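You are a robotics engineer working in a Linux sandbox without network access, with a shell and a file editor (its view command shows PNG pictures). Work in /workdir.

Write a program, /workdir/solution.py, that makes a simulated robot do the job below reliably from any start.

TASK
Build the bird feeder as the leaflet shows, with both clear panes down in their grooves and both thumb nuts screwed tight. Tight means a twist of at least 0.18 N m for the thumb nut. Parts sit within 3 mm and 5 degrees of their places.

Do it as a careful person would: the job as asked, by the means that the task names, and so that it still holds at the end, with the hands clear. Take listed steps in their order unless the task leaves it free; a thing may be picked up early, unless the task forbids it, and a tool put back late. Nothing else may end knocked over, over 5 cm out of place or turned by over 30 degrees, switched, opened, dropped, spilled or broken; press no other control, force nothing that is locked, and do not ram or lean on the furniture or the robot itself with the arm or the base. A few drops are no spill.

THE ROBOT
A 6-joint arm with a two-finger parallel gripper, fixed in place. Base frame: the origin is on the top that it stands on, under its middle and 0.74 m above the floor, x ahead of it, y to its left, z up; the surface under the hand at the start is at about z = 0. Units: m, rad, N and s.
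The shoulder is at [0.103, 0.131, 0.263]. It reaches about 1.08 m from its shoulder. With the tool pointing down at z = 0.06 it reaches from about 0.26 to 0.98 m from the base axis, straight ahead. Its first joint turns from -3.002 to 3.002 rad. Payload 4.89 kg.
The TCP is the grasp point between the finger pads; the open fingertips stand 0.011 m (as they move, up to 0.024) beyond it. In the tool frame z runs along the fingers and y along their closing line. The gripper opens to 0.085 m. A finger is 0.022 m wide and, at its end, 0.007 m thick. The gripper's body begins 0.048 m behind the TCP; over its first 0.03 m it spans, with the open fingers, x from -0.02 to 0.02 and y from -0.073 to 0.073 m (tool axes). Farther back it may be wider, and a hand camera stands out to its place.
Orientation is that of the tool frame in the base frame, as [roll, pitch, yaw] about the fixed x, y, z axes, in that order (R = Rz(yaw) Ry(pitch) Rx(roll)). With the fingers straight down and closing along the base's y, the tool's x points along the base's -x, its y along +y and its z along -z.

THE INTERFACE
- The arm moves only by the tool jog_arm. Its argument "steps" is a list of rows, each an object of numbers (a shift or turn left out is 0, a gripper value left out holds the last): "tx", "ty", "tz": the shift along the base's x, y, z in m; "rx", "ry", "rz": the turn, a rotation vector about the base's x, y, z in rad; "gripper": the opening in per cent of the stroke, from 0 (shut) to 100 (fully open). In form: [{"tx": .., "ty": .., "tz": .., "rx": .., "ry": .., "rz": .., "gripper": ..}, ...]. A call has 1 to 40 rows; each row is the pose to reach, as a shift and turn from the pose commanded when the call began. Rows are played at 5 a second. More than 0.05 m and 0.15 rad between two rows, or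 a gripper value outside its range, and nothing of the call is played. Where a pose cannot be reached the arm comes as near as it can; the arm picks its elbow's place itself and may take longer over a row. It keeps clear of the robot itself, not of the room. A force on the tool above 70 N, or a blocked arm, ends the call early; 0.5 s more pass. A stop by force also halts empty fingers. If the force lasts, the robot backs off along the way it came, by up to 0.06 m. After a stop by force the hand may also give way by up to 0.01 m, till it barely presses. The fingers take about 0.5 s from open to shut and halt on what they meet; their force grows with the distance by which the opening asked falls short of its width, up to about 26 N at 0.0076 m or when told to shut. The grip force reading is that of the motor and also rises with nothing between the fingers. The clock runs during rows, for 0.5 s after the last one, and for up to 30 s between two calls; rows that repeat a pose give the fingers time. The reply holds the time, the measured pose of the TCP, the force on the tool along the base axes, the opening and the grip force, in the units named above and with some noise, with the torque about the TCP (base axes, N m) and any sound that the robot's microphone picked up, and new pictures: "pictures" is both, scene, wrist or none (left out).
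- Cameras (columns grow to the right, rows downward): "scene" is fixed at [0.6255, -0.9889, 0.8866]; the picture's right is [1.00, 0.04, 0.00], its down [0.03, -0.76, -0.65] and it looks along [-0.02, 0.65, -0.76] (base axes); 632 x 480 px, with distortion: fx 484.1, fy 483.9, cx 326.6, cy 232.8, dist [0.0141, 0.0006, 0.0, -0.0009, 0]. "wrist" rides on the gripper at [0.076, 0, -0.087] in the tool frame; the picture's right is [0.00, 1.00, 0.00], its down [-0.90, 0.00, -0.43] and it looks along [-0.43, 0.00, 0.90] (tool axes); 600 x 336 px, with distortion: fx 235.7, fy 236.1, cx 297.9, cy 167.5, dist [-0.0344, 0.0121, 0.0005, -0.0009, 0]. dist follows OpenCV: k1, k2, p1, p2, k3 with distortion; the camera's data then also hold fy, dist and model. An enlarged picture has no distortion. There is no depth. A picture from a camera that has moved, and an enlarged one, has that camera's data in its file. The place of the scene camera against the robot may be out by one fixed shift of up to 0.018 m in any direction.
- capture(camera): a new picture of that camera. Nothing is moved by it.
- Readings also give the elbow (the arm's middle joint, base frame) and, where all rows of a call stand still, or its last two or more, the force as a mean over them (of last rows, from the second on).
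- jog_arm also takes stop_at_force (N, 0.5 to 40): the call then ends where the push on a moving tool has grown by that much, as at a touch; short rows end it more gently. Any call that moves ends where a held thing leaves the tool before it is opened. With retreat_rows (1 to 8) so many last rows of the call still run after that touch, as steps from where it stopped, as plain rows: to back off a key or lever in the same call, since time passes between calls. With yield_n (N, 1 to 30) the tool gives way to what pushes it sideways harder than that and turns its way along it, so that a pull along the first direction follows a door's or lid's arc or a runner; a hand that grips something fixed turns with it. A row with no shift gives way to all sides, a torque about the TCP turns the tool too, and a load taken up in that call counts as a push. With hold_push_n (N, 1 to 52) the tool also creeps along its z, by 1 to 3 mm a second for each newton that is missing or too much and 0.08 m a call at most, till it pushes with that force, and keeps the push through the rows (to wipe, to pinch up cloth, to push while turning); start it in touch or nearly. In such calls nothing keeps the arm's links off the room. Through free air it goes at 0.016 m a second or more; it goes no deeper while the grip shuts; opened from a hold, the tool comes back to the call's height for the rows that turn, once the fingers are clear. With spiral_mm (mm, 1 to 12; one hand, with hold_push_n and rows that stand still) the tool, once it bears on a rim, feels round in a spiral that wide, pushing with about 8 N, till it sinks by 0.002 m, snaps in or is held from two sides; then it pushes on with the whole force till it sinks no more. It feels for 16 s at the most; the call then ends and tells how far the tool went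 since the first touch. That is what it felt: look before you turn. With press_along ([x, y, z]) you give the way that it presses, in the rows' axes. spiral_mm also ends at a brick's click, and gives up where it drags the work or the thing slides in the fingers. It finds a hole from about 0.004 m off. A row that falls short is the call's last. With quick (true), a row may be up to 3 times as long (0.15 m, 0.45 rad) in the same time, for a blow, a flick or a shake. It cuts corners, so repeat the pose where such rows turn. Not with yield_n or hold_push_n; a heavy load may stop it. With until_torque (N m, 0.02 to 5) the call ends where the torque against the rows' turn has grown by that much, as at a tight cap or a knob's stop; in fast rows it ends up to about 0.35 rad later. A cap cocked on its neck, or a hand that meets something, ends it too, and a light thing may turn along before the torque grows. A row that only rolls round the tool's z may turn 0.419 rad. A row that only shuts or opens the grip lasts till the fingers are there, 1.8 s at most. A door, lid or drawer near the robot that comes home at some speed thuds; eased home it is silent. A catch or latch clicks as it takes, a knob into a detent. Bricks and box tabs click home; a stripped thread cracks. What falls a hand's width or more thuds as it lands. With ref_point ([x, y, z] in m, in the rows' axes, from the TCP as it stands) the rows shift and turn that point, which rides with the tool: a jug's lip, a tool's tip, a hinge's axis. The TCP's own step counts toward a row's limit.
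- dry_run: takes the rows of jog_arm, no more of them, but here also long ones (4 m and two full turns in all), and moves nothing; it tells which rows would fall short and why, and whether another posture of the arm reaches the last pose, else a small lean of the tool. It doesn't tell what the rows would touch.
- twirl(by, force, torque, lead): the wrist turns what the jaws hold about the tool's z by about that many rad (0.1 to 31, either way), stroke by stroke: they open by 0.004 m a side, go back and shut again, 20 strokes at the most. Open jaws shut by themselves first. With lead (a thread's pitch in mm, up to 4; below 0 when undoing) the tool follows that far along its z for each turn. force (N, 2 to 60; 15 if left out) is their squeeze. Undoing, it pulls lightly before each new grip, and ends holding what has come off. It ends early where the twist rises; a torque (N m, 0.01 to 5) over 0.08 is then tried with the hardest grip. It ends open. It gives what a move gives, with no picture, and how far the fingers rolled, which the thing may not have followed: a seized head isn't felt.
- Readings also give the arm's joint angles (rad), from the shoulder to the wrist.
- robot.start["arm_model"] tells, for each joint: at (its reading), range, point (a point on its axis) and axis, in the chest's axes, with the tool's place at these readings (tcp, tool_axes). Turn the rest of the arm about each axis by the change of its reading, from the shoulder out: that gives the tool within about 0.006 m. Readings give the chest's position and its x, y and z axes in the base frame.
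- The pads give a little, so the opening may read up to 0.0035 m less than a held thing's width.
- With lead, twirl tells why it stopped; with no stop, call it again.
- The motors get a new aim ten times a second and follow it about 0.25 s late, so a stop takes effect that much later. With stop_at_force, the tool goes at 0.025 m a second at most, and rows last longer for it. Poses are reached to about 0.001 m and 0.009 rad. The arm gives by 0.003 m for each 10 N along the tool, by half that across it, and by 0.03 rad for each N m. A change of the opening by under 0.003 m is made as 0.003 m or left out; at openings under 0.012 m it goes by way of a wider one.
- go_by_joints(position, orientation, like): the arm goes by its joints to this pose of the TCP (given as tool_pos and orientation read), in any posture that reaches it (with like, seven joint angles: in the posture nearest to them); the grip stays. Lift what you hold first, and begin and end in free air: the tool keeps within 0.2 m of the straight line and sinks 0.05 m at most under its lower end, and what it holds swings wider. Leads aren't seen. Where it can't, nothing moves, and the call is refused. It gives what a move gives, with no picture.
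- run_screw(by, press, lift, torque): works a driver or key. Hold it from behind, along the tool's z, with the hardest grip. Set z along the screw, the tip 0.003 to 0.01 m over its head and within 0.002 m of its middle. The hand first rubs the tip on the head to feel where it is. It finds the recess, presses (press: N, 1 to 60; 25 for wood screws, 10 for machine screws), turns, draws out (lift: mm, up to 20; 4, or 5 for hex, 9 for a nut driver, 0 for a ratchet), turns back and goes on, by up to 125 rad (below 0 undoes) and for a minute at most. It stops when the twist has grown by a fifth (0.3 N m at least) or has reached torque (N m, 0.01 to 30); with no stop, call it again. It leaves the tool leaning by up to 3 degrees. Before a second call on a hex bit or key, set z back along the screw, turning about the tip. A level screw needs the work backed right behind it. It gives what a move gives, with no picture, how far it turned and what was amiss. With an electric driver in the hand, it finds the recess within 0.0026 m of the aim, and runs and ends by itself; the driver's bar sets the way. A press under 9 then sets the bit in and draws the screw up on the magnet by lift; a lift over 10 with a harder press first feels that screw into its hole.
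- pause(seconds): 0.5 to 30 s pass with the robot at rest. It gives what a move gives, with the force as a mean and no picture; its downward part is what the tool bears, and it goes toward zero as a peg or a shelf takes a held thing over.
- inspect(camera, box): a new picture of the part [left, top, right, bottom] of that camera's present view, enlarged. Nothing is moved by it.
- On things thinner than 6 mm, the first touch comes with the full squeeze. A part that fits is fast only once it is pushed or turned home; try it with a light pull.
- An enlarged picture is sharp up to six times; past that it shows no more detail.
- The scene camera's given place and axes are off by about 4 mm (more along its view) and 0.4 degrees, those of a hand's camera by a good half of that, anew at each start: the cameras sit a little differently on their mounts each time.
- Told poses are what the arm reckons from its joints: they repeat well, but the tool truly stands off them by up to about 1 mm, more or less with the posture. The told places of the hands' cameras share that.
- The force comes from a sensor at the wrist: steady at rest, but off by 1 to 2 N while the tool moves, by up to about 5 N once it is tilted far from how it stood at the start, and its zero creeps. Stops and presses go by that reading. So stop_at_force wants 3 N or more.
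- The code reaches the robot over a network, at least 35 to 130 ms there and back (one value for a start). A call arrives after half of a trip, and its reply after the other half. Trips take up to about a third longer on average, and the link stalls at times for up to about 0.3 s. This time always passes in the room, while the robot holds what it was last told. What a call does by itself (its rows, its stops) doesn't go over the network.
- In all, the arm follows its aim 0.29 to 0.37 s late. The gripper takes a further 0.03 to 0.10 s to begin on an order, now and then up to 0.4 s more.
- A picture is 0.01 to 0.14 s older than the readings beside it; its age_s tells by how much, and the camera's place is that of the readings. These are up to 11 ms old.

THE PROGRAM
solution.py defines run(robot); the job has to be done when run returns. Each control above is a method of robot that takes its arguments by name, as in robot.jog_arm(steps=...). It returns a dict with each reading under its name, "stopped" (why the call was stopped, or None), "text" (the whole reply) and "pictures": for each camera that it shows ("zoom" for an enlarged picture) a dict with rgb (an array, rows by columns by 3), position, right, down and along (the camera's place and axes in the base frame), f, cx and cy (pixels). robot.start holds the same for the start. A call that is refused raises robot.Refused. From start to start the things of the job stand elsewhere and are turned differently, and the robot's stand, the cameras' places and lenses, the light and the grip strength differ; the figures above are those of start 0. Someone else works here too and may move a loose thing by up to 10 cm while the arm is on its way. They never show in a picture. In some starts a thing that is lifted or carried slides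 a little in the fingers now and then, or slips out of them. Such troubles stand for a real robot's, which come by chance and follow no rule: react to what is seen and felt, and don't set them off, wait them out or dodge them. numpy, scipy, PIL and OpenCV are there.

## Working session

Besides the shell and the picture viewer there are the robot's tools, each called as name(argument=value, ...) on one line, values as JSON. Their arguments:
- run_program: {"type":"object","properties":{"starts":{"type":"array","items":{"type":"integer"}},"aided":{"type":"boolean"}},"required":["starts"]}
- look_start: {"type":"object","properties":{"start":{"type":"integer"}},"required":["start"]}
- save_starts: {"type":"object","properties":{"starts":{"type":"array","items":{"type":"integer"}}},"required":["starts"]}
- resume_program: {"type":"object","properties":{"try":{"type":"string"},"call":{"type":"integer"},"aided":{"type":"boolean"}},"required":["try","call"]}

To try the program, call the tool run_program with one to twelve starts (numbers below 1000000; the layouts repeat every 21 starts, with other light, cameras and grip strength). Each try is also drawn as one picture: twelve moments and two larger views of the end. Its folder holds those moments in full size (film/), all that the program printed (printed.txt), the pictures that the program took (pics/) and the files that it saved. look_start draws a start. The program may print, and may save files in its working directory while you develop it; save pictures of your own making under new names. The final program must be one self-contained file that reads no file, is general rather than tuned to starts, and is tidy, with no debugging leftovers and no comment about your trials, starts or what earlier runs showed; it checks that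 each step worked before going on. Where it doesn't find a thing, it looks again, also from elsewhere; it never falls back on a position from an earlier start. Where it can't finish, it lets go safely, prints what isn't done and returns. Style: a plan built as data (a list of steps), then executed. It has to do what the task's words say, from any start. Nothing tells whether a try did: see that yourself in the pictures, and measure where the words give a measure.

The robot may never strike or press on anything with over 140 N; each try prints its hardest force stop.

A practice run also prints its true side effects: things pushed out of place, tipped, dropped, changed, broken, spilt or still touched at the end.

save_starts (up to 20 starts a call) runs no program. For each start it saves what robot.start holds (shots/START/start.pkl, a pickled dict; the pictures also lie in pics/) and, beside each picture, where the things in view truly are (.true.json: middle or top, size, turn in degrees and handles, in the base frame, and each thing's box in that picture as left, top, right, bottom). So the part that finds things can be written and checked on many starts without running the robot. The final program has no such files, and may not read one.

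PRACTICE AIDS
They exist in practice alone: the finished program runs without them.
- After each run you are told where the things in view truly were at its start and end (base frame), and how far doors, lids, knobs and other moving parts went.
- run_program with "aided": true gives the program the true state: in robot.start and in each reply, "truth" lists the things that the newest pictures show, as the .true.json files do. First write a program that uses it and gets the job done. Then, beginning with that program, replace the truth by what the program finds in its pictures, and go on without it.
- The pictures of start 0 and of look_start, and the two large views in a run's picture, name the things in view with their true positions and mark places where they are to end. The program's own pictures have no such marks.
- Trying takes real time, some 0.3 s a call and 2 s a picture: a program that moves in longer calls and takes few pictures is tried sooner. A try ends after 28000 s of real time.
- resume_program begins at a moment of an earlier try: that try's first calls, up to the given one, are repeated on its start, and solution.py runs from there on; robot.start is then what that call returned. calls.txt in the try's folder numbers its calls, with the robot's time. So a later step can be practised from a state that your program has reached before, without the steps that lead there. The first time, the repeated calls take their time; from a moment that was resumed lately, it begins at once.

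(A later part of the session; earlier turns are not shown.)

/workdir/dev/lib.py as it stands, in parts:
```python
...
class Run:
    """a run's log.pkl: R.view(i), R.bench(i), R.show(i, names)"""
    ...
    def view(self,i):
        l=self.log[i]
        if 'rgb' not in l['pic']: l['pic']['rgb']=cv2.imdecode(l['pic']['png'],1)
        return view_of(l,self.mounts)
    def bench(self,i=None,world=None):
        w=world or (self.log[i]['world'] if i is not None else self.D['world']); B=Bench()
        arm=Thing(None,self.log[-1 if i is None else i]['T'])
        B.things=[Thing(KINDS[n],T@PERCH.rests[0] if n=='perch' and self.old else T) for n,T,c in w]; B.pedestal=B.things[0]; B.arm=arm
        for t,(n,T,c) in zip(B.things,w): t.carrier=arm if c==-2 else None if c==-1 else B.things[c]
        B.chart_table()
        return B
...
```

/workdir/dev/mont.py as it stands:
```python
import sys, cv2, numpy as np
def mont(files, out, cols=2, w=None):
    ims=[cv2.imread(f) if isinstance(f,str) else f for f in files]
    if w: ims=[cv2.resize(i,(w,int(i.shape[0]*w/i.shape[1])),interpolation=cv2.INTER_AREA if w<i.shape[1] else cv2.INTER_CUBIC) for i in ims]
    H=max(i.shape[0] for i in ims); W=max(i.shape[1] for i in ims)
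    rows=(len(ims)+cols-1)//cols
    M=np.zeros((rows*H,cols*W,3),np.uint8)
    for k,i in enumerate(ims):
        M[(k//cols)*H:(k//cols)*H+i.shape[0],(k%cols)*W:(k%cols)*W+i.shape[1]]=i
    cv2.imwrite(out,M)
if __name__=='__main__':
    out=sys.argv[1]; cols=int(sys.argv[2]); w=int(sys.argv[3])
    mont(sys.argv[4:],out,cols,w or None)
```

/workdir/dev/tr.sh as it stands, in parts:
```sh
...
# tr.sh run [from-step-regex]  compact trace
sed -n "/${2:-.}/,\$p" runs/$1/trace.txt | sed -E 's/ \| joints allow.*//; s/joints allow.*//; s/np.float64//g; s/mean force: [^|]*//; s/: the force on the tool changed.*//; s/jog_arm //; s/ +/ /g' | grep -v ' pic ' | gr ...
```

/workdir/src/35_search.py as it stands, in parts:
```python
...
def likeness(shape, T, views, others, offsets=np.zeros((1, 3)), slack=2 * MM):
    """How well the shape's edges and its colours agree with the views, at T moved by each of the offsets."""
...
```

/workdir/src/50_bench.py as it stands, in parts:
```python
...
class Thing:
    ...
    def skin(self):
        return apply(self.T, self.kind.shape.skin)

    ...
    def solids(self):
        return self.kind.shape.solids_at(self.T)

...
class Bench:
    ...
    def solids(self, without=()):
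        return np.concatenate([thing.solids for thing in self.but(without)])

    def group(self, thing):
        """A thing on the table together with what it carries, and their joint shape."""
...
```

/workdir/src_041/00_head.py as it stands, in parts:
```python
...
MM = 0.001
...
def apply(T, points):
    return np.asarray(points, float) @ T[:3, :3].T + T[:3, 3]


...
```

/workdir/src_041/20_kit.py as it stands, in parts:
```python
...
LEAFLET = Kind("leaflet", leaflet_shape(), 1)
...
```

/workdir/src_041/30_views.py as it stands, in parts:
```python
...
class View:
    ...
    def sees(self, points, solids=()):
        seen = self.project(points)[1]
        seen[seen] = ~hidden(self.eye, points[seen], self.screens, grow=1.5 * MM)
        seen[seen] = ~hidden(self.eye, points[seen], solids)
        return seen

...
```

```bash
cd /workdir; cat > dev/t35.py <<'E'
exec(open('/workdir/dev/lib.py').read())
import collections
S=collections.defaultdict(list)
for run in sys.argv[1:]:
    R=Run(run); idx=[i for i,l in enumerate(R.log) if l['tag']=='sight' and l['cam']=='scene']
    for i in idx:
        B=R.bench(i); views=[R.view(i-2),R.view(i)]
        for thing in B.things[1:]:
            if not thing.carrier and thing.kind is not LEAFLET and thing.skin[:,2].max()>0.02:
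                things,shape=B.group(thing); others,paint=B.solids(things),apply(thing.T,shape.paint[shape.colour])
                clear=[v for v in views if v.sees(paint,others).mean()>0.7]
                if clear: S[thing.kind.name].append((*likeness(shape,thing.T,clear,others,slack=3*MM)[:,0],run,i))
        for j in (i-2,i): R.log[j]['pic'].pop('rgb')
for k,v in S.items():
    a=np.array([x[:2] for x in v]); print(k,len(v),'edges',np.percentile(a[:,0],[0,1,5,50]),'sum',np.percentile(a.sum(1),[0,1,5,50]),[(round(x[0],2),round(x[1],2),*x[2:]) for x in sorted(v,key=lambda x:x[0]+x[1])[:3]])
E
export OMP_NUM_THREADS=1; python3 dev/t35.py $(ls runs | grep -E '^(026)_') > /tmp/a.txt & python3 dev/t35.py $(ls runs | grep -E '^(041)_' | tail -11) > /tmp/b.txt; wait; cat /tmp/a.txt /tmp/b.txt | sed 's/np.float64//g'
```

```text
feeder floor 144 edges [0.49 0.52 0.54 0.61] sum [0.97 1.02 1.04 1.32] [((0.64), (0.32), '026_start28', 214), ((0.53), (0.48), '026_start53', 123), ((0.52), (0.5), '026_start28', 166)]
roof 163 edges [0.67 0.68 0.7  0.76] sum [1.61 1.61 1.63 1.76] [((0.67), (0.93), '026_start48', 144), ((0.78), (0.83), '026_start44', 87), ((0.68), (0.93), '026_start44', 132)]
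gable stand 148 edges [0.39 0.43 0.45 0.57] sum [1.18 1.2  1.32 1.49] [((0.61), (0.58), '026_start44', 78), ((0.57), (0.62), '026_start54', 162), ((0.56), (0.65), '026_start42', 102)]
peg block 191 edges [0.65 0.65 0.66 0.7 ] sum [1.29 1.31 1.34 1.61] [((0.67), (0.62), '026_start28', 15), ((0.67), (0.63), '026_start28', 59), ((0.66), (0.64), '026_start28', 42)]
perch rack 174 edges [0.33 0.34 0.35 0.5 ] sum [1.16 1.17 1.2  1.47] [((0.35), (0.81), '026_start53', 138), ((0.35), (0.82), '026_start53', 165), ((0.35), (0.83), '026_start53', 180)]
water dish 81 edges [0.64 0.68 0.69 0.77] sum [1.14 1.28 1.45 1.7 ] [((0.79), (0.35), '026_start64', 15), ((0.71), (0.61), '026_start28', 59), ((0.69), (0.64), '026_start28', 56)]
suet roll 208 edges [0.6  0.61 0.63 0.75] sum [1.43 1.49 1.56 1.7 ] [((0.73), (0.7), '026_start28', 56), ((0.74), (0.73), '026_start28', 59), ((0.64), (0.85), '026_start32', 96)]
seed wedge 12 edges [0.62 0.62 0.65 0.75] sum [1.54 1.55 1.58 1.69] [((0.62), (0.92), '026_start60', 15), ((0.67), (0.94), '026_start53', 24), ((0.71), (0.95), '026_start28', 15)]
pane 2 edges [0.6  0.6  0.6  0.62] sum [1.09 1.09 1.09 1.11] [((0.64), (0.45), '026_start42', 169), ((0.6), (0.53), '026_start42', 172)]
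roof 137 edges [0.54 0.54 0.55 0.74] sum [1.54 1.54 1.55 1.72] [((0.54), (1.0), '041_start93', 81), ((0.54), (1.0), '041_start93', 33), ((0.54), (1.0), '041_start93', 167)]
peg block 180 edges [0.65 0.65 0.67 0.7 ] sum [1.32 1.33 1.36 1.64] [((0.69), (0.63), '041_start80', 51), ((0.69), (0.63), '041_start80', 24), ((0.69), (0.65), '041_start80', 60)]
perch rack 169 edges [0.35 0.36 0.38 0.5 ] sum [0.61 1.26 1.28 1.46] [((0.49), (0.12), '041_start86', 101), ((0.35), (0.87), '041_start81', 60), ((0.37), (0.9), '041_start81', 105)]
water dish 74 edges [0.62 0.63 0.66 0.76] sum [1.17 1.23 1.37 1.69] [((0.75), (0.42), '041_start85', 15), ((0.74), (0.51), '041_start84', 15), ((0.86), (0.42), '041_start80', 42)]
suet roll 185 edges [0.58 0.6  0.63 0.74] sum [1.52 1.55 1.59 1.69] [((0.71), (0.81), '041_start77', 48), ((0.64), (0.9), '041_start78', 101), ((0.58), (0.97), '041_start82', 96)]
seed wedge 11 edges [0.56 0.56 0.57 0.72] sum [1.47 1.48 1.5  1.65] [((0.76), (0.72), '041_start77', 15), ((0.59), (0.93), '041_start81', 15), ((0.56), (0.97), '041_start97', 15)]
feeder floor 123 edges [0.52 0.54 0.55 0.62] sum [1.   1.04 1.07 1.24] [((0.65), (0.36), '041_start81', 165), ((0.62), (0.42), '041_start93', 227), ((0.6), (0.45), '041_start84', 114)]
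gable stand 125 edges [0.47 0.49 0.53 0.62] sum [1.17 1.17 1.2  1.5 ] [((0.6), (0.57), '041_start79', 60), ((0.62), (0.55), '041_start79', 90), ((0.52), (0.66), '041_start80', 15)]
suet peg 1 edges [0.76 0.76 0.76 0.76] sum [1.62 1.62 1.62 1.62] [((0.76), (0.86), '041_start86', 101)]
```

```bash
cd /workdir && wc -l src/*.py && grep -n "strayed" -A22 src/70_survey.py | head -80
```

```text
   127 src/00_head.py
   185 src/10_shapes.py
   166 src/20_kit.py
   235 src/30_views.py
   177 src/35_search.py
    93 src/40_body.py
    93 src/45_arm.py
   164 src/50_bench.py
    51 src/55_plan.py
    72 src/60_routes.py
   168 src/65_grips.py
    35 src/67_shifts.py
   336 src/70_survey.py
   375 src/80_build.py
  2277 total
234:    def strayed(self, views):
235-        """A thing that could be in the way and that the views no longer show in its place, or None."""
236-        for thing in self.bench.things[1:]:
237-            if not thing.carrier and thing.kind is not LEAFLET and thing.skin[:, 2].max() > 20 * MM:
238-                things, shape = self.bench.group(thing)
239-                others, paint = self.bench.solids(things), apply(thing.T, shape.paint[shape.colour])
240-                clear = [view for view in views if view.sees(paint, others).mean() > 0.7]
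241-                if clear and likeness(shape, thing.T, clear, others, slack=3 * MM).sum() < 0.5:
242-                    return thing
243-        return None
244-
245-    def sight(self, part):
246-        """Refits a part and its holder from here. Returns what turned out to be gone from its place, or None."""
247-        views, holder, T = self.arm.look_twice(part.skin), part.carrier, part.T
248-        shape, others = part.kind.shape, self.bench.solids([part])
249-        if holder:
250-            things, whole = self.bench.group(holder)
251-            found = max((match_near(whole, [yaw_of(holder.T)], views[:1], self.bench.solids(things), holder.T[:3, 3],
252-                                    radius) for radius in (0, 12 * MM)), key=lambda found: found.score)
253-            if not sure(found):
254-                return holder
255-            holder.put(found.T)
256-            foot = flat(*part.place[:2], part.skin[:, 2].min(), yaw_of(holder.T))
--
266:        return self.strayed([views[0], self.arm.look("scene")])
267-
268-    def find_holder(self, thing):
269-        """Searches for a holder, or the feeder floor, that is no longer where it was."""
270-        things, shape = self.bench.group(thing)
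271-        place, views = thing.T[:3, 3], []
272-        for side, radius in ((0, 0.14), (100, 0.14), (-100, 0.3), (180, 0.7)):
273-            views += self.look_at(place + UP * 0.06, 0.2, sides=(side,))
274-            for found in search(shape, thing.kind.turns, views[::2], self.bench.solids(things), place, radius):
275-                if sure(found) and self.bench.vacant(shape, found.T, things):
276-                    thing.put(found.T)
277-                    return
278-        raise Trouble(f"the {thing.kind.name} is nowhere to be seen")
279-
280-    def nests(self, part):
281-        """For each place that would guide the part, the poses in which it might stick there."""
282-        kind, slots = part.kind, [holder.T @ T for holder, T in self.bench.vacancies(part)]
283-        places = [(T, 20 * MM) for T in slots]
284-        places += [(T @ flat(x * MM) @ rest, 2 * MM) for T in slots for rest in kind.rests[1:kind.propped]
285-                   for x in (-16, -8, 0, 8, 16)]
286-        places += [(self.floor.T @ step.seat, step.travel + step.thread * MM) for step in PLAN if step.kind is kind
287-                   and not any(step.holds(other, self.floor) for other in self.bench.all(kind))]
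288-        yaws = np.arange(0, 360, 4) * DEG if kind is GABLE else [0.0]
```

```bash
cd /workdir && sed -i 's/others, slack=3 \* MM).sum() < 0.5:/others, slack=3 * MM).sum() < 0.8:/' src/70_survey.py && cat src/00_head.py src/40_body.py src/45_arm.py src/50_bench.py
```

```text
"""Builds the bird feeder of the leaflet with a six-joint arm, a parallel gripper and two cameras."""
import copy
import math
from dataclasses import dataclass
from functools import cache, cached_property
from itertools import chain, islice, product

import cv2
import numpy as np
from scipy import ndimage
from scipy.spatial.transform import Rotation

MM = 0.001
DEG = math.pi / 180
UP = np.array([0.0, 0.0, 1.0])


class Trouble(Exception):
    """A step did not work out; the message says what was seen or felt."""


# ---------------------------------------------------------------- geometry

def unit(v):
    v = np.asarray(v, float)
    return v / np.maximum(np.linalg.norm(v, axis=-1, keepdims=True), 1e-12)


def rot(vector):
    return cv2.Rodrigues(np.asarray(vector, float))[0]


def rotvec(matrix):
    return Rotation.from_matrix(matrix).as_rotvec()


def pose(position=(0, 0, 0), turn=None):
    T = np.eye(4)
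    T[:3, 3] = position
    if turn is not None:
        T[:3, :3] = turn
    return T


def flat(x=0.0, y=0.0, z=0.0, yaw=0.0):
    return pose((x, y, z), rot(UP * yaw))


def inverse(T):
    return pose(-T[:3, :3].T @ T[:3, 3], T[:3, :3].T)


def apply(T, points):
    return np.asarray(points, float) @ T[:3, :3].T + T[:3, 3]


def shifted(T, by):
    return pose(T[:3, 3] + by, T[:3, :3])


def at_height(T, height):
    return shifted(T, UP * (height - T[2, 3]))


def twisted(T, twist):
    """T after a shift and a turn in its own axes."""
    return T @ pose(twist[:3], rot(twist[3:]))


def yaw_of(T):
    return math.atan2(T[1, 0], T[0, 0])


def tilt_of(T):
    return math.acos(np.clip(T[2, 2], -1, 1))


def levelled(T):
    return flat(T[0, 3], T[1, 3], 0, yaw_of(T))


def wrap(angle, period=2 * math.pi):
    return (angle + period / 2) % period - period / 2


def heading(angle):
    return np.array([math.cos(angle), math.sin(angle), 0.0])


def apart(A, B):
    """Distance and angle between two poses."""
    cosine = (np.sum(A[:3, :3] * B[:3, :3]) - 1) / 2
    return math.dist(A[:3, 3], B[:3, 3]), math.acos(min(max(cosine, -1), 1))


def between(A, B, share):
    turn = rot(rotvec(B[:3, :3] @ A[:3, :3].T) * share)
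    return pose(A[:3, 3] + (B[:3, 3] - A[:3, 3]) * share, turn @ A[:3, :3])


def straight(A, B, step=0.045, turn=0.135):
    """Poses from A (left out) to B, at most so far apart."""
    distance, angle = apart(A, B)
    count = max(1, math.ceil(max(distance / step, angle / turn)))
    return [between(A, B, (i + 1) / count) for i in range(count)]


def hand(position, facing, lean=0.0):
    """Tool pose with the fingers down, the camera looking toward `facing`, the fingertips leaning that way."""
    ahead = heading(facing)
    side = np.cross(UP, ahead)
    return pose(position, rot(-side * lean) @ np.column_stack([-ahead, side, -UP]))


def thinned(rows, most):
    return np.asarray(rows)[np.linspace(0, len(rows) - 1, min(most, len(rows))).astype(int)]


def square(radius, step):
    """Level offsets on a grid."""
    ticks = np.arange(-math.ceil(radius / step), math.ceil(radius / step) + 1) * step
    return np.stack([*np.meshgrid(ticks, ticks, indexing="ij"), np.zeros((len(ticks),) * 2)], -1)


def leeway(x, y, z, roll, pitch, yaw):
    """How far a pose may plausibly be off, given in mm and degrees."""
    return np.array([x * MM, y * MM, z * MM, roll * DEG, pitch * DEG, yaw * DEG])


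# ---------------------------------------------------------------- the robot's body

STROKE = 85 * MM
PIVOT = np.array([0.06, 0.0, 0.263])            # where the first two joint axes cross
UPPER_ARM, FOREARM, SIDESTEP, WRIST, HAND = 0.425, 0.392, 0.134, 0.1, 0.242
PEDESTAL = Kind("robot's stand", Shape().cylinder((0, 0), 128, 0, 20).box((-135, 152), (-222, 137), (68, 102))
                .cylinder((60, 0), 80, 102, 330))


def tip_of(gap):
    """How far the fingertips stand beyond the TCP at an opening."""
    return math.sqrt((57 * MM) ** 2 - (gap / 2 - 5.9 * MM) ** 2) - 32.4 * MM


def fingertips(gap):
    """Points on the ends of the fingers, a little back from the faces of the pads."""
    return np.array([(x * MM, k * (gap / 2 + y * MM), tip_of(gap)) for x in (-11, 0, 11) for y in (2, 7.5)
                     for k in (1, -1)])


@cache
def hand_shape(gap_mm):
    """The gripper with its camera in the tool frame. The first five solids are those that the camera sees."""
    half, tip = gap_mm / 2, tip_of(gap_mm * MM) / MM
    s = Shape()
    for k in (1, -1):
        finger = [(half, tip - 38), (half + 12.5, tip - 38), (half + 12.5, tip - 19), (half + 7.5, tip), (half, tip)]
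        links = [(12, -85), (66 + half / 6, -85), (66 + half / 6, -60), (half + 34, tip - 46), (half + 14, tip - 34),
                 (half + 2, tip - 38)]
        for corners, width in ((finger, 11), (links, 19.5)):
            s.prism([(k * y, z) for y, z in corners][::k], -width, width, ALONG_X)
    s.prism([(-38, -84), (38, -84), (38, -68), (19, -48), (-19, -48), (-38, -68)], -20, 20, ALONG_X)
    s.box((-54, -30), (-18, 18), (-120, -84)).cylinder((0, 0), 38, -200, -84)
    s.prism([(73, -116), (96, -105), (85, -83), (62, -94)], -14, 14, ALONG_Y)
    return s.prism([(37, -127), (68, -112), (68, -103), (37, -117)], -6, 6, ALONG_Y)


@cache
def link_shape(length_mm, radius_mm):
    return Shape().cylinder((0, 0), radius_mm, -radius_mm, length_mm + radius_mm)


class Posture:
    """How the arm stands with the tool at T. It is false where the arm can't stand so."""

    def __init__(self, T):
        self.T, self.wrist = T, T[:3, 3] - HAND * T[:3, 2]
        radius = max(math.hypot(*(self.wrist - PIVOT)[:2]), SIDESTEP)
        self.swing = math.atan2(*(self.wrist - PIVOT)[1::-1]) - math.asin(SIDESTEP / radius)
        self.ahead, self.side = heading(self.swing), heading(self.swing + math.pi / 2)
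        self.link = unit((T[:3, 2] @ self.ahead) * UP - T[2, 2] * self.ahead)
        self.knuckle = self.wrist - WRIST * self.link - SIDESTEP * self.side
        out = self.knuckle - PIVOT
        self.bend = math.acos(min(max((out @ out - UPPER_ARM ** 2 - FOREARM ** 2) / (2 * UPPER_ARM * FOREARM), -1), 1))
        self.rise = math.atan2(out[2], out @ self.ahead)
        self.rise += math.atan2(FOREARM * math.sin(self.bend), UPPER_ARM + FOREARM * math.cos(self.bend))
        self.roll = math.atan2(T[:3, 1] @ self.link, -T[:3, 0] @ self.link)
        steepest = np.interp(self.swing / DEG, (20, 35, 70, 95), (150, 105, 105, 96)) * DEG
        self.spare = min(radius - min(max(0.645 - self.wrist[2], 0.21), 0.295), 0.4 * (steepest - self.rise),
                         math.hypot(*(T[:3, 3] - PIVOT)[:2]) - 0.125)

    def __bool__(self):
        return bool(self.spare > 0 and 0.15 < self.bend < 2.8 and abs(self.roll) < 3.02 and abs(self.swing) < 2.9)

    def strain(self):
        """Grows toward the ends of the arm's range."""
        return (12 * max(0.5 - self.bend, 0) + 0.2 * abs(self.roll) + 4 * max(abs(self.roll) - 2.7, 0)
                + 60 * max(0.02 - self.spare, 0))

    def links(self):
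        """Ends and radius of each link."""
        elbow = PIVOT + UPPER_ARM * (self.ahead * math.cos(self.rise) + UP * math.sin(self.rise))
        aside, down = SIDESTEP * self.side, self.T[:3, 2]
        return ((PIVOT + aside, elbow + aside, 0.062), (elbow + aside, elbow, 0.065), (elbow, self.knuckle, 0.05),
                (self.knuckle, self.knuckle + aside, 0.05),
                (self.knuckle + aside - 0.02 * self.link, self.wrist, 0.048),
                (self.wrist - 0.02 * down, self.wrist + 0.06 * down, 0.048))

    def balls(self):
        """Centres and radii that cover the links."""
        balls = np.vstack([np.linspace([*a, size], [*b, size], int(math.dist(a, b) / 0.04) + 2)
                           for a, b, size in self.links()])
        return balls[:, :3], balls[:, 3]

    def solids(self):
        found = []
        for a, b, size in self.links():
            across = unit(np.cross(b - a, (0.6, 0.3, 0.1)))
            T = pose(a, np.column_stack([across, np.cross(unit(b - a), across), unit(b - a)]))
            found.append(link_shape(round(math.dist(a, b) / MM), size / MM + 8).solids_at(T))
        return np.concatenate(found)


# ---------------------------------------------------------------- moving and looking

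class Arm:
    """Drives the robot and keeps its latest readings."""

    def __init__(self, robot):
        self.robot = robot
        pictures = self.note(robot.start)["pictures"]
        self.mounts = {"wrist": Mount(inverse(self.T) @ told_place(pictures["wrist"])),
                       "scene": Mount(told_place(pictures["scene"]))}
        self.overview = self.view("scene", pictures["scene"])

    def call(self, control, **arguments):
        try:
            return getattr(self.robot, control)(**arguments)
        except self.robot.Refused as refusal:
            raise Trouble(f"{control} was refused: {refusal}") from refusal

    def note(self, reply, aim=None):
        """Takes in a reply. Rows count from the commanded pose, which is tracked through the readings."""
        self.T = pose(reply["tool_pos"], Rotation.from_euler("xyz", reply["orientation"]).as_matrix())
        self.gap, self.stopped = reply["finger_gap"], reply["stopped"]
        self.force, self.torque = np.array(reply["contact_force"]), np.array(reply["wrist_torque"])
        distance, angle = (0, 0) if aim is None else apart(aim, self.T)
        short, load = distance > 6 * MM or angle > 3 * DEG, np.linalg.norm(self.force)
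        if aim is None or self.stopped or short and (load < 7 or "out of reach" in reply["text"]):
            self.aim, self.moves = self.T, 1
        elif apart(aim, self.aim)[0] > 3 * MM and load < 4:
            self.moves += 1
            self.aim = between(aim, self.T, max(1 / self.moves, 0.12))
        else:
            self.aim = aim
        self.stopped = self.stopped or short and "it fell short of its aim"
        return reply

    def rows(self, poses, opening=None):
        names = ("tx", "ty", "tz", "rx", "ry", "rz")
        grip = {} if opening is None else {"gripper": float(np.clip(100 * opening / STROKE, 0, 100))}
        rows, last = [], np.zeros(3)
        for T in poses:
            turn = rotvec(T[:3, :3] @ self.aim[:3, :3].T)
            last = min((turn, turn - 2 * math.pi * unit(turn)), key=lambda way: math.dist(way, last))
            rows.append({**dict(zip(names, map(float, (*T[:3, 3] - self.aim[:3, 3], *last)))), **grip})
        return rows

    def reaches(self, poses):
        """Whether the robot itself finds the poses in reach."""
        return not self.call("dry_run", steps=self.rows(thinned(poses, 40))).get("would fall short")

    def move(self, *poses, opening=None, step=0.045, **options):
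        """Goes through the poses in straight pieces. Returns whether it got there unstopped."""
        path = [T for A, B in zip((self.aim,) + poses, poses) for T in straight(A, B, step)]
        path.append(path[-1])
        while path:
            count = next((i for i, T in enumerate(path) if i == 38 or apart(self.aim, T)[1] > 2.8), len(path))
            part, path = path[:count], path[count:]
            self.note(self.call("jog_arm", steps=self.rows(part, opening), **options), part[-1])
            if self.stopped:
                return False
            path = path and straight(self.aim, path[0]) + path[1:]
        return True

    def grip(self, opening):
        self.note(self.call("jog_arm", steps=self.rows([self.aim] * 2, opening)), self.aim)

    def press(self, push, poses, **options):
        """Keeps up a downward push while going through the poses."""
        self.note(self.call("jog_arm", steps=self.rows(poses), hold_push_n=push, press_along=[0.0, 0.0, -1.0], **options))

    def view(self, camera, picture):
        screens = hand_shape(round(self.gap / MM)).solids_at(self.T)
        if camera == "wrist":
            return View(picture, self.mounts[camera], self.T, screens[:5])
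        return View(picture, self.mounts[camera], np.eye(4), np.concatenate([screens, Posture(self.T).solids()]))

    def look(self, camera="wrist"):
        return self.view(camera, self.call("capture", camera=camera)["pictures"][camera])

    def look_closer(self, points, wide=None):
        """An enlarged view of these points: in the present wide wrist view, or else by the scene camera."""
        camera, wide = ("wrist", wide) if wide else ("scene", self.overview)
        pixels = np.clip(wide.project(points)[0], 0, wide.size)
        half = wide.size / 2 * np.clip((np.ptp(pixels, axis=0) / wide.size).max() * 1.15, 1 / 6, 0.9)
        middle = np.clip((pixels.min(0) + pixels.max(0)) / 2, half, wide.size - half)
        box = [int(v) for v in (*(middle - half), *(middle + half))]
        return self.view(camera, self.call("inspect", camera=camera, box=box)["pictures"]["zoom"])

    def look_twice(self, points):
        """A wide wrist view and an enlarged one of the points."""
        wide = self.look()
        return [wide, self.look_closer(points, wide)]


# ---------------------------------------------------------------- what stands where

@dataclass(eq=False)
class Thing:
    kind: Kind
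    local: np.ndarray           # its pose on its carrier
    carrier: "Thing" = None     # the holder or the feeder floor that it moves with; None on the table

    @property
    def T(self):
        return self.carrier.T @ self.local if self.carrier else self.local

    @property
    def place(self):
        return apply(self.T, self.kind.shape.middle)

    @property
    def skin(self):
        return apply(self.T, self.kind.shape.skin)

    @property
    def solids(self):
        return self.kind.shape.solids_at(self.T)

    def shares_place(self, T):
        """Whether another of its kind at T would take up much of the same room."""
        return np.mean(distances(apply(T, self.kind.shape.skin), self.solids) < 2.5 * MM) > 0.4

    def put(self, T, carrier=None):
        self.local, self.carrier = inverse(carrier.T) @ T if carrier else T, carrier


def turns_of(kind, T):
    """The kind's like turns; those of a round part at T start where its y is level."""
    return kind.likes if kind.turns else flat(yaw=math.atan2(T[2, 1], T[2, 0])) @ kind.likes


def filled(kind):
    """The shape of a kind together with what it holds."""
    shape = Shape((kind.holds[0][0] if kind.holds else kind).shape.colour).add(kind.shape, np.eye(4))
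    for part, T in kind.holds:
        shape.add(part.shape, T)
    return shape


class Bench:
    """All that has been found on the table."""

    def __init__(self):
        self.pedestal = Thing(PEDESTAL, np.eye(4))
        self.things = [self.pedestal]
        self.lost = []          # parts that are not where they were last seen
        self.table = None       # outward normal and offset of each side of the stretch that is known to be table
        self.walls = []         # those of its sides along which a wall may stand

    def add(self, kind, T):
        thing = Thing(kind, T)
        self.things += [thing] + [Thing(part, local, thing) for part, local in kind.holds]
        return thing

    def lose(self, part):
        part.put(part.T)
        self.things = self.but([part])
        self.lost += [part] * (part not in self.lost)

    def regain(self, part, T):
        """Puts a lost part back: in a holder's free place, squarely on the table, or just as it was seen."""
        kind, middle = part.kind, pose(apply(T, part.kind.shape.middle))
        nests = [holder for holder, U in self.vacancies(part)
                 if math.dist(apply(holder.T @ U, kind.shape.middle), middle[:3, 3]) < 8 * MM]
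        could_lean = self.room(apply(T, kind.shape.skin)) < 4 * MM
        most_tilt, most_rise = (max(5 * DEG, 3 * MM / kind.shape.radius), 2 * MM) if could_lean else (26 * DEG, 5 * MM)
        for rest, like in product(kind.rests, turns_of(kind, T)):
            up = (T @ like)[:3, :3] @ rest[2, :3]
            tilt = math.acos(min(max(up[2], -1), 1))
            U = middle @ pose(turn=rot(unit(np.cross(up, UP)) * tilt)) @ inverse(middle) @ T @ like
            if tilt < most_tilt and abs(U[2, 3] - rest[2, 3]) < most_rise:
                T = at_height(U, rest[2, 3])
                break
        part.put(T, next(iter(nests), None))
        self.lost.remove(part)
        self.things.append(part)

    def all(self, kind):
        return [thing for thing in self.things if thing.kind is kind]

    def load(self, carrier):
        return [thing for thing in self.things if thing.carrier is carrier]

    def but(self, without):
        return [thing for thing in self.things if thing not in without]

    def solids(self, without=()):
        return np.concatenate([thing.solids for thing in self.but(without)])

    def group(self, thing):
        """A thing on the table together with what it carries, and their joint shape."""
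        things = [thing] + self.load(thing)
        shape = Shape((things[-1] if thing.kind.holds else thing).kind.shape.colour)
        for member in things:
            shape.add(member.kind.shape, inverse(thing.T) @ member.T)
        if shape.colour == "glass":
            shape.colour = thing.kind.shape.colour
        return things, shape

    def vacancies(self, part):
        """The holders and their places for such a part that no other part takes up."""
        return [(holder, T) for holder in self.things for kind, T in holder.kind.holds if kind is part.kind
                and all(math.dist(apply(holder.T @ T, kind.shape.middle)[:2], other.place[:2]) > 15 * MM
                        for other in self.load(holder) if other is not part)]

    def chart_table(self):
        """The table is a rectangle under all things. The leaflet stands about square to it, its back to the wall."""
        yaws = [yaw_of(leaflet.T) + (side + doubt) * DEG
                for leaflet in self.all(LEAFLET) for side in (90, 180, 270, 0) for doubt in (-9, 0, 9)]
        normals = np.array([heading(yaw) for yaw in yaws or np.arange(36) * 10 * DEG])
        points = np.vstack([thing.skin for thing in self.things[1:]])
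        self.table = np.column_stack([normals, np.max(points @ normals.T, 0)])
        self.walls = self.table[:3] + [0, 0, 0, 20 * MM] if yaws else []

    def inland(self, points):
        """How far the points are within the stretch that is known to be table."""
        return np.min(self.table[:, 3] - points @ self.table[:, :3].T, -1)

    def vacant(self, shape, T, without=()):
        """Whether the shape at T keeps off the places of the things on the table, and isn't behind the leaflet."""
        if any(apply(inverse(leaflet.T), T[:3, 3])[1] > 0.15 for leaflet in self.all(LEAFLET)):
            return False
        own = shape.footprint(T)
        others = [t.kind.shape.footprint(t.T) for t in self.things[1:] if not t.carrier and t not in without]
        return all(cv2.intersectConvexConvex(own, other)[0] < 0.2 * min(map(cv2.contourArea, (own, other)))
                   for other in others)

    def room(self, points, radii=0.0, without=(), far=0.03):
        """How far balls around the points keep from the walls and from everything on the table, up to `far`."""
        radii = np.broadcast_to(radii, len(points))
        far = min([far] + [wall[3] - np.max(points @ wall[:3] + radii) for wall in self.walls])
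        low, high = points.min(0) - radii.max(), points.max(0) + radii.max()
        for thing in self.but(without):
            shape, T = thing.kind.shape, thing.T
            middle = apply(T, shape.middle)
            if math.dist(middle, np.clip(middle, low, high)) < shape.radius + far:
                local = (points - T[:3, 3]) @ T[:3, :3]
                outside = np.maximum(shape.bounds[0] - local, local - shape.bounds[1]).max(1)
                near = outside - radii < far
                if near.any():
                    gaps = np.maximum(distances(local[near], shape.solids), outside[near])
                    far = min(far, np.min(gaps - radii[near]))
        return far

    def hand_room(self, T, gap, without=()):
        """The room around hand and arm; the fingertips may come closer to what lies under them."""
        stance = Posture(T)
        if not stance:
            return -1.0
        skin = hand_shape(round(gap / MM)).skin
        points = apply(T, skin) + np.outer(skin[:, 2] > 5 * MM, UP) * 5 * MM
        room = self.room(points, 0.0, without, min(points[:, 2].min(), 0.03))
        if room <= 0:
            return room
        centres, radii = stance.balls()
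        return self.room(centres, radii, (self.pedestal, *without), min(room, np.min(centres[:, 2] - radii)))
```

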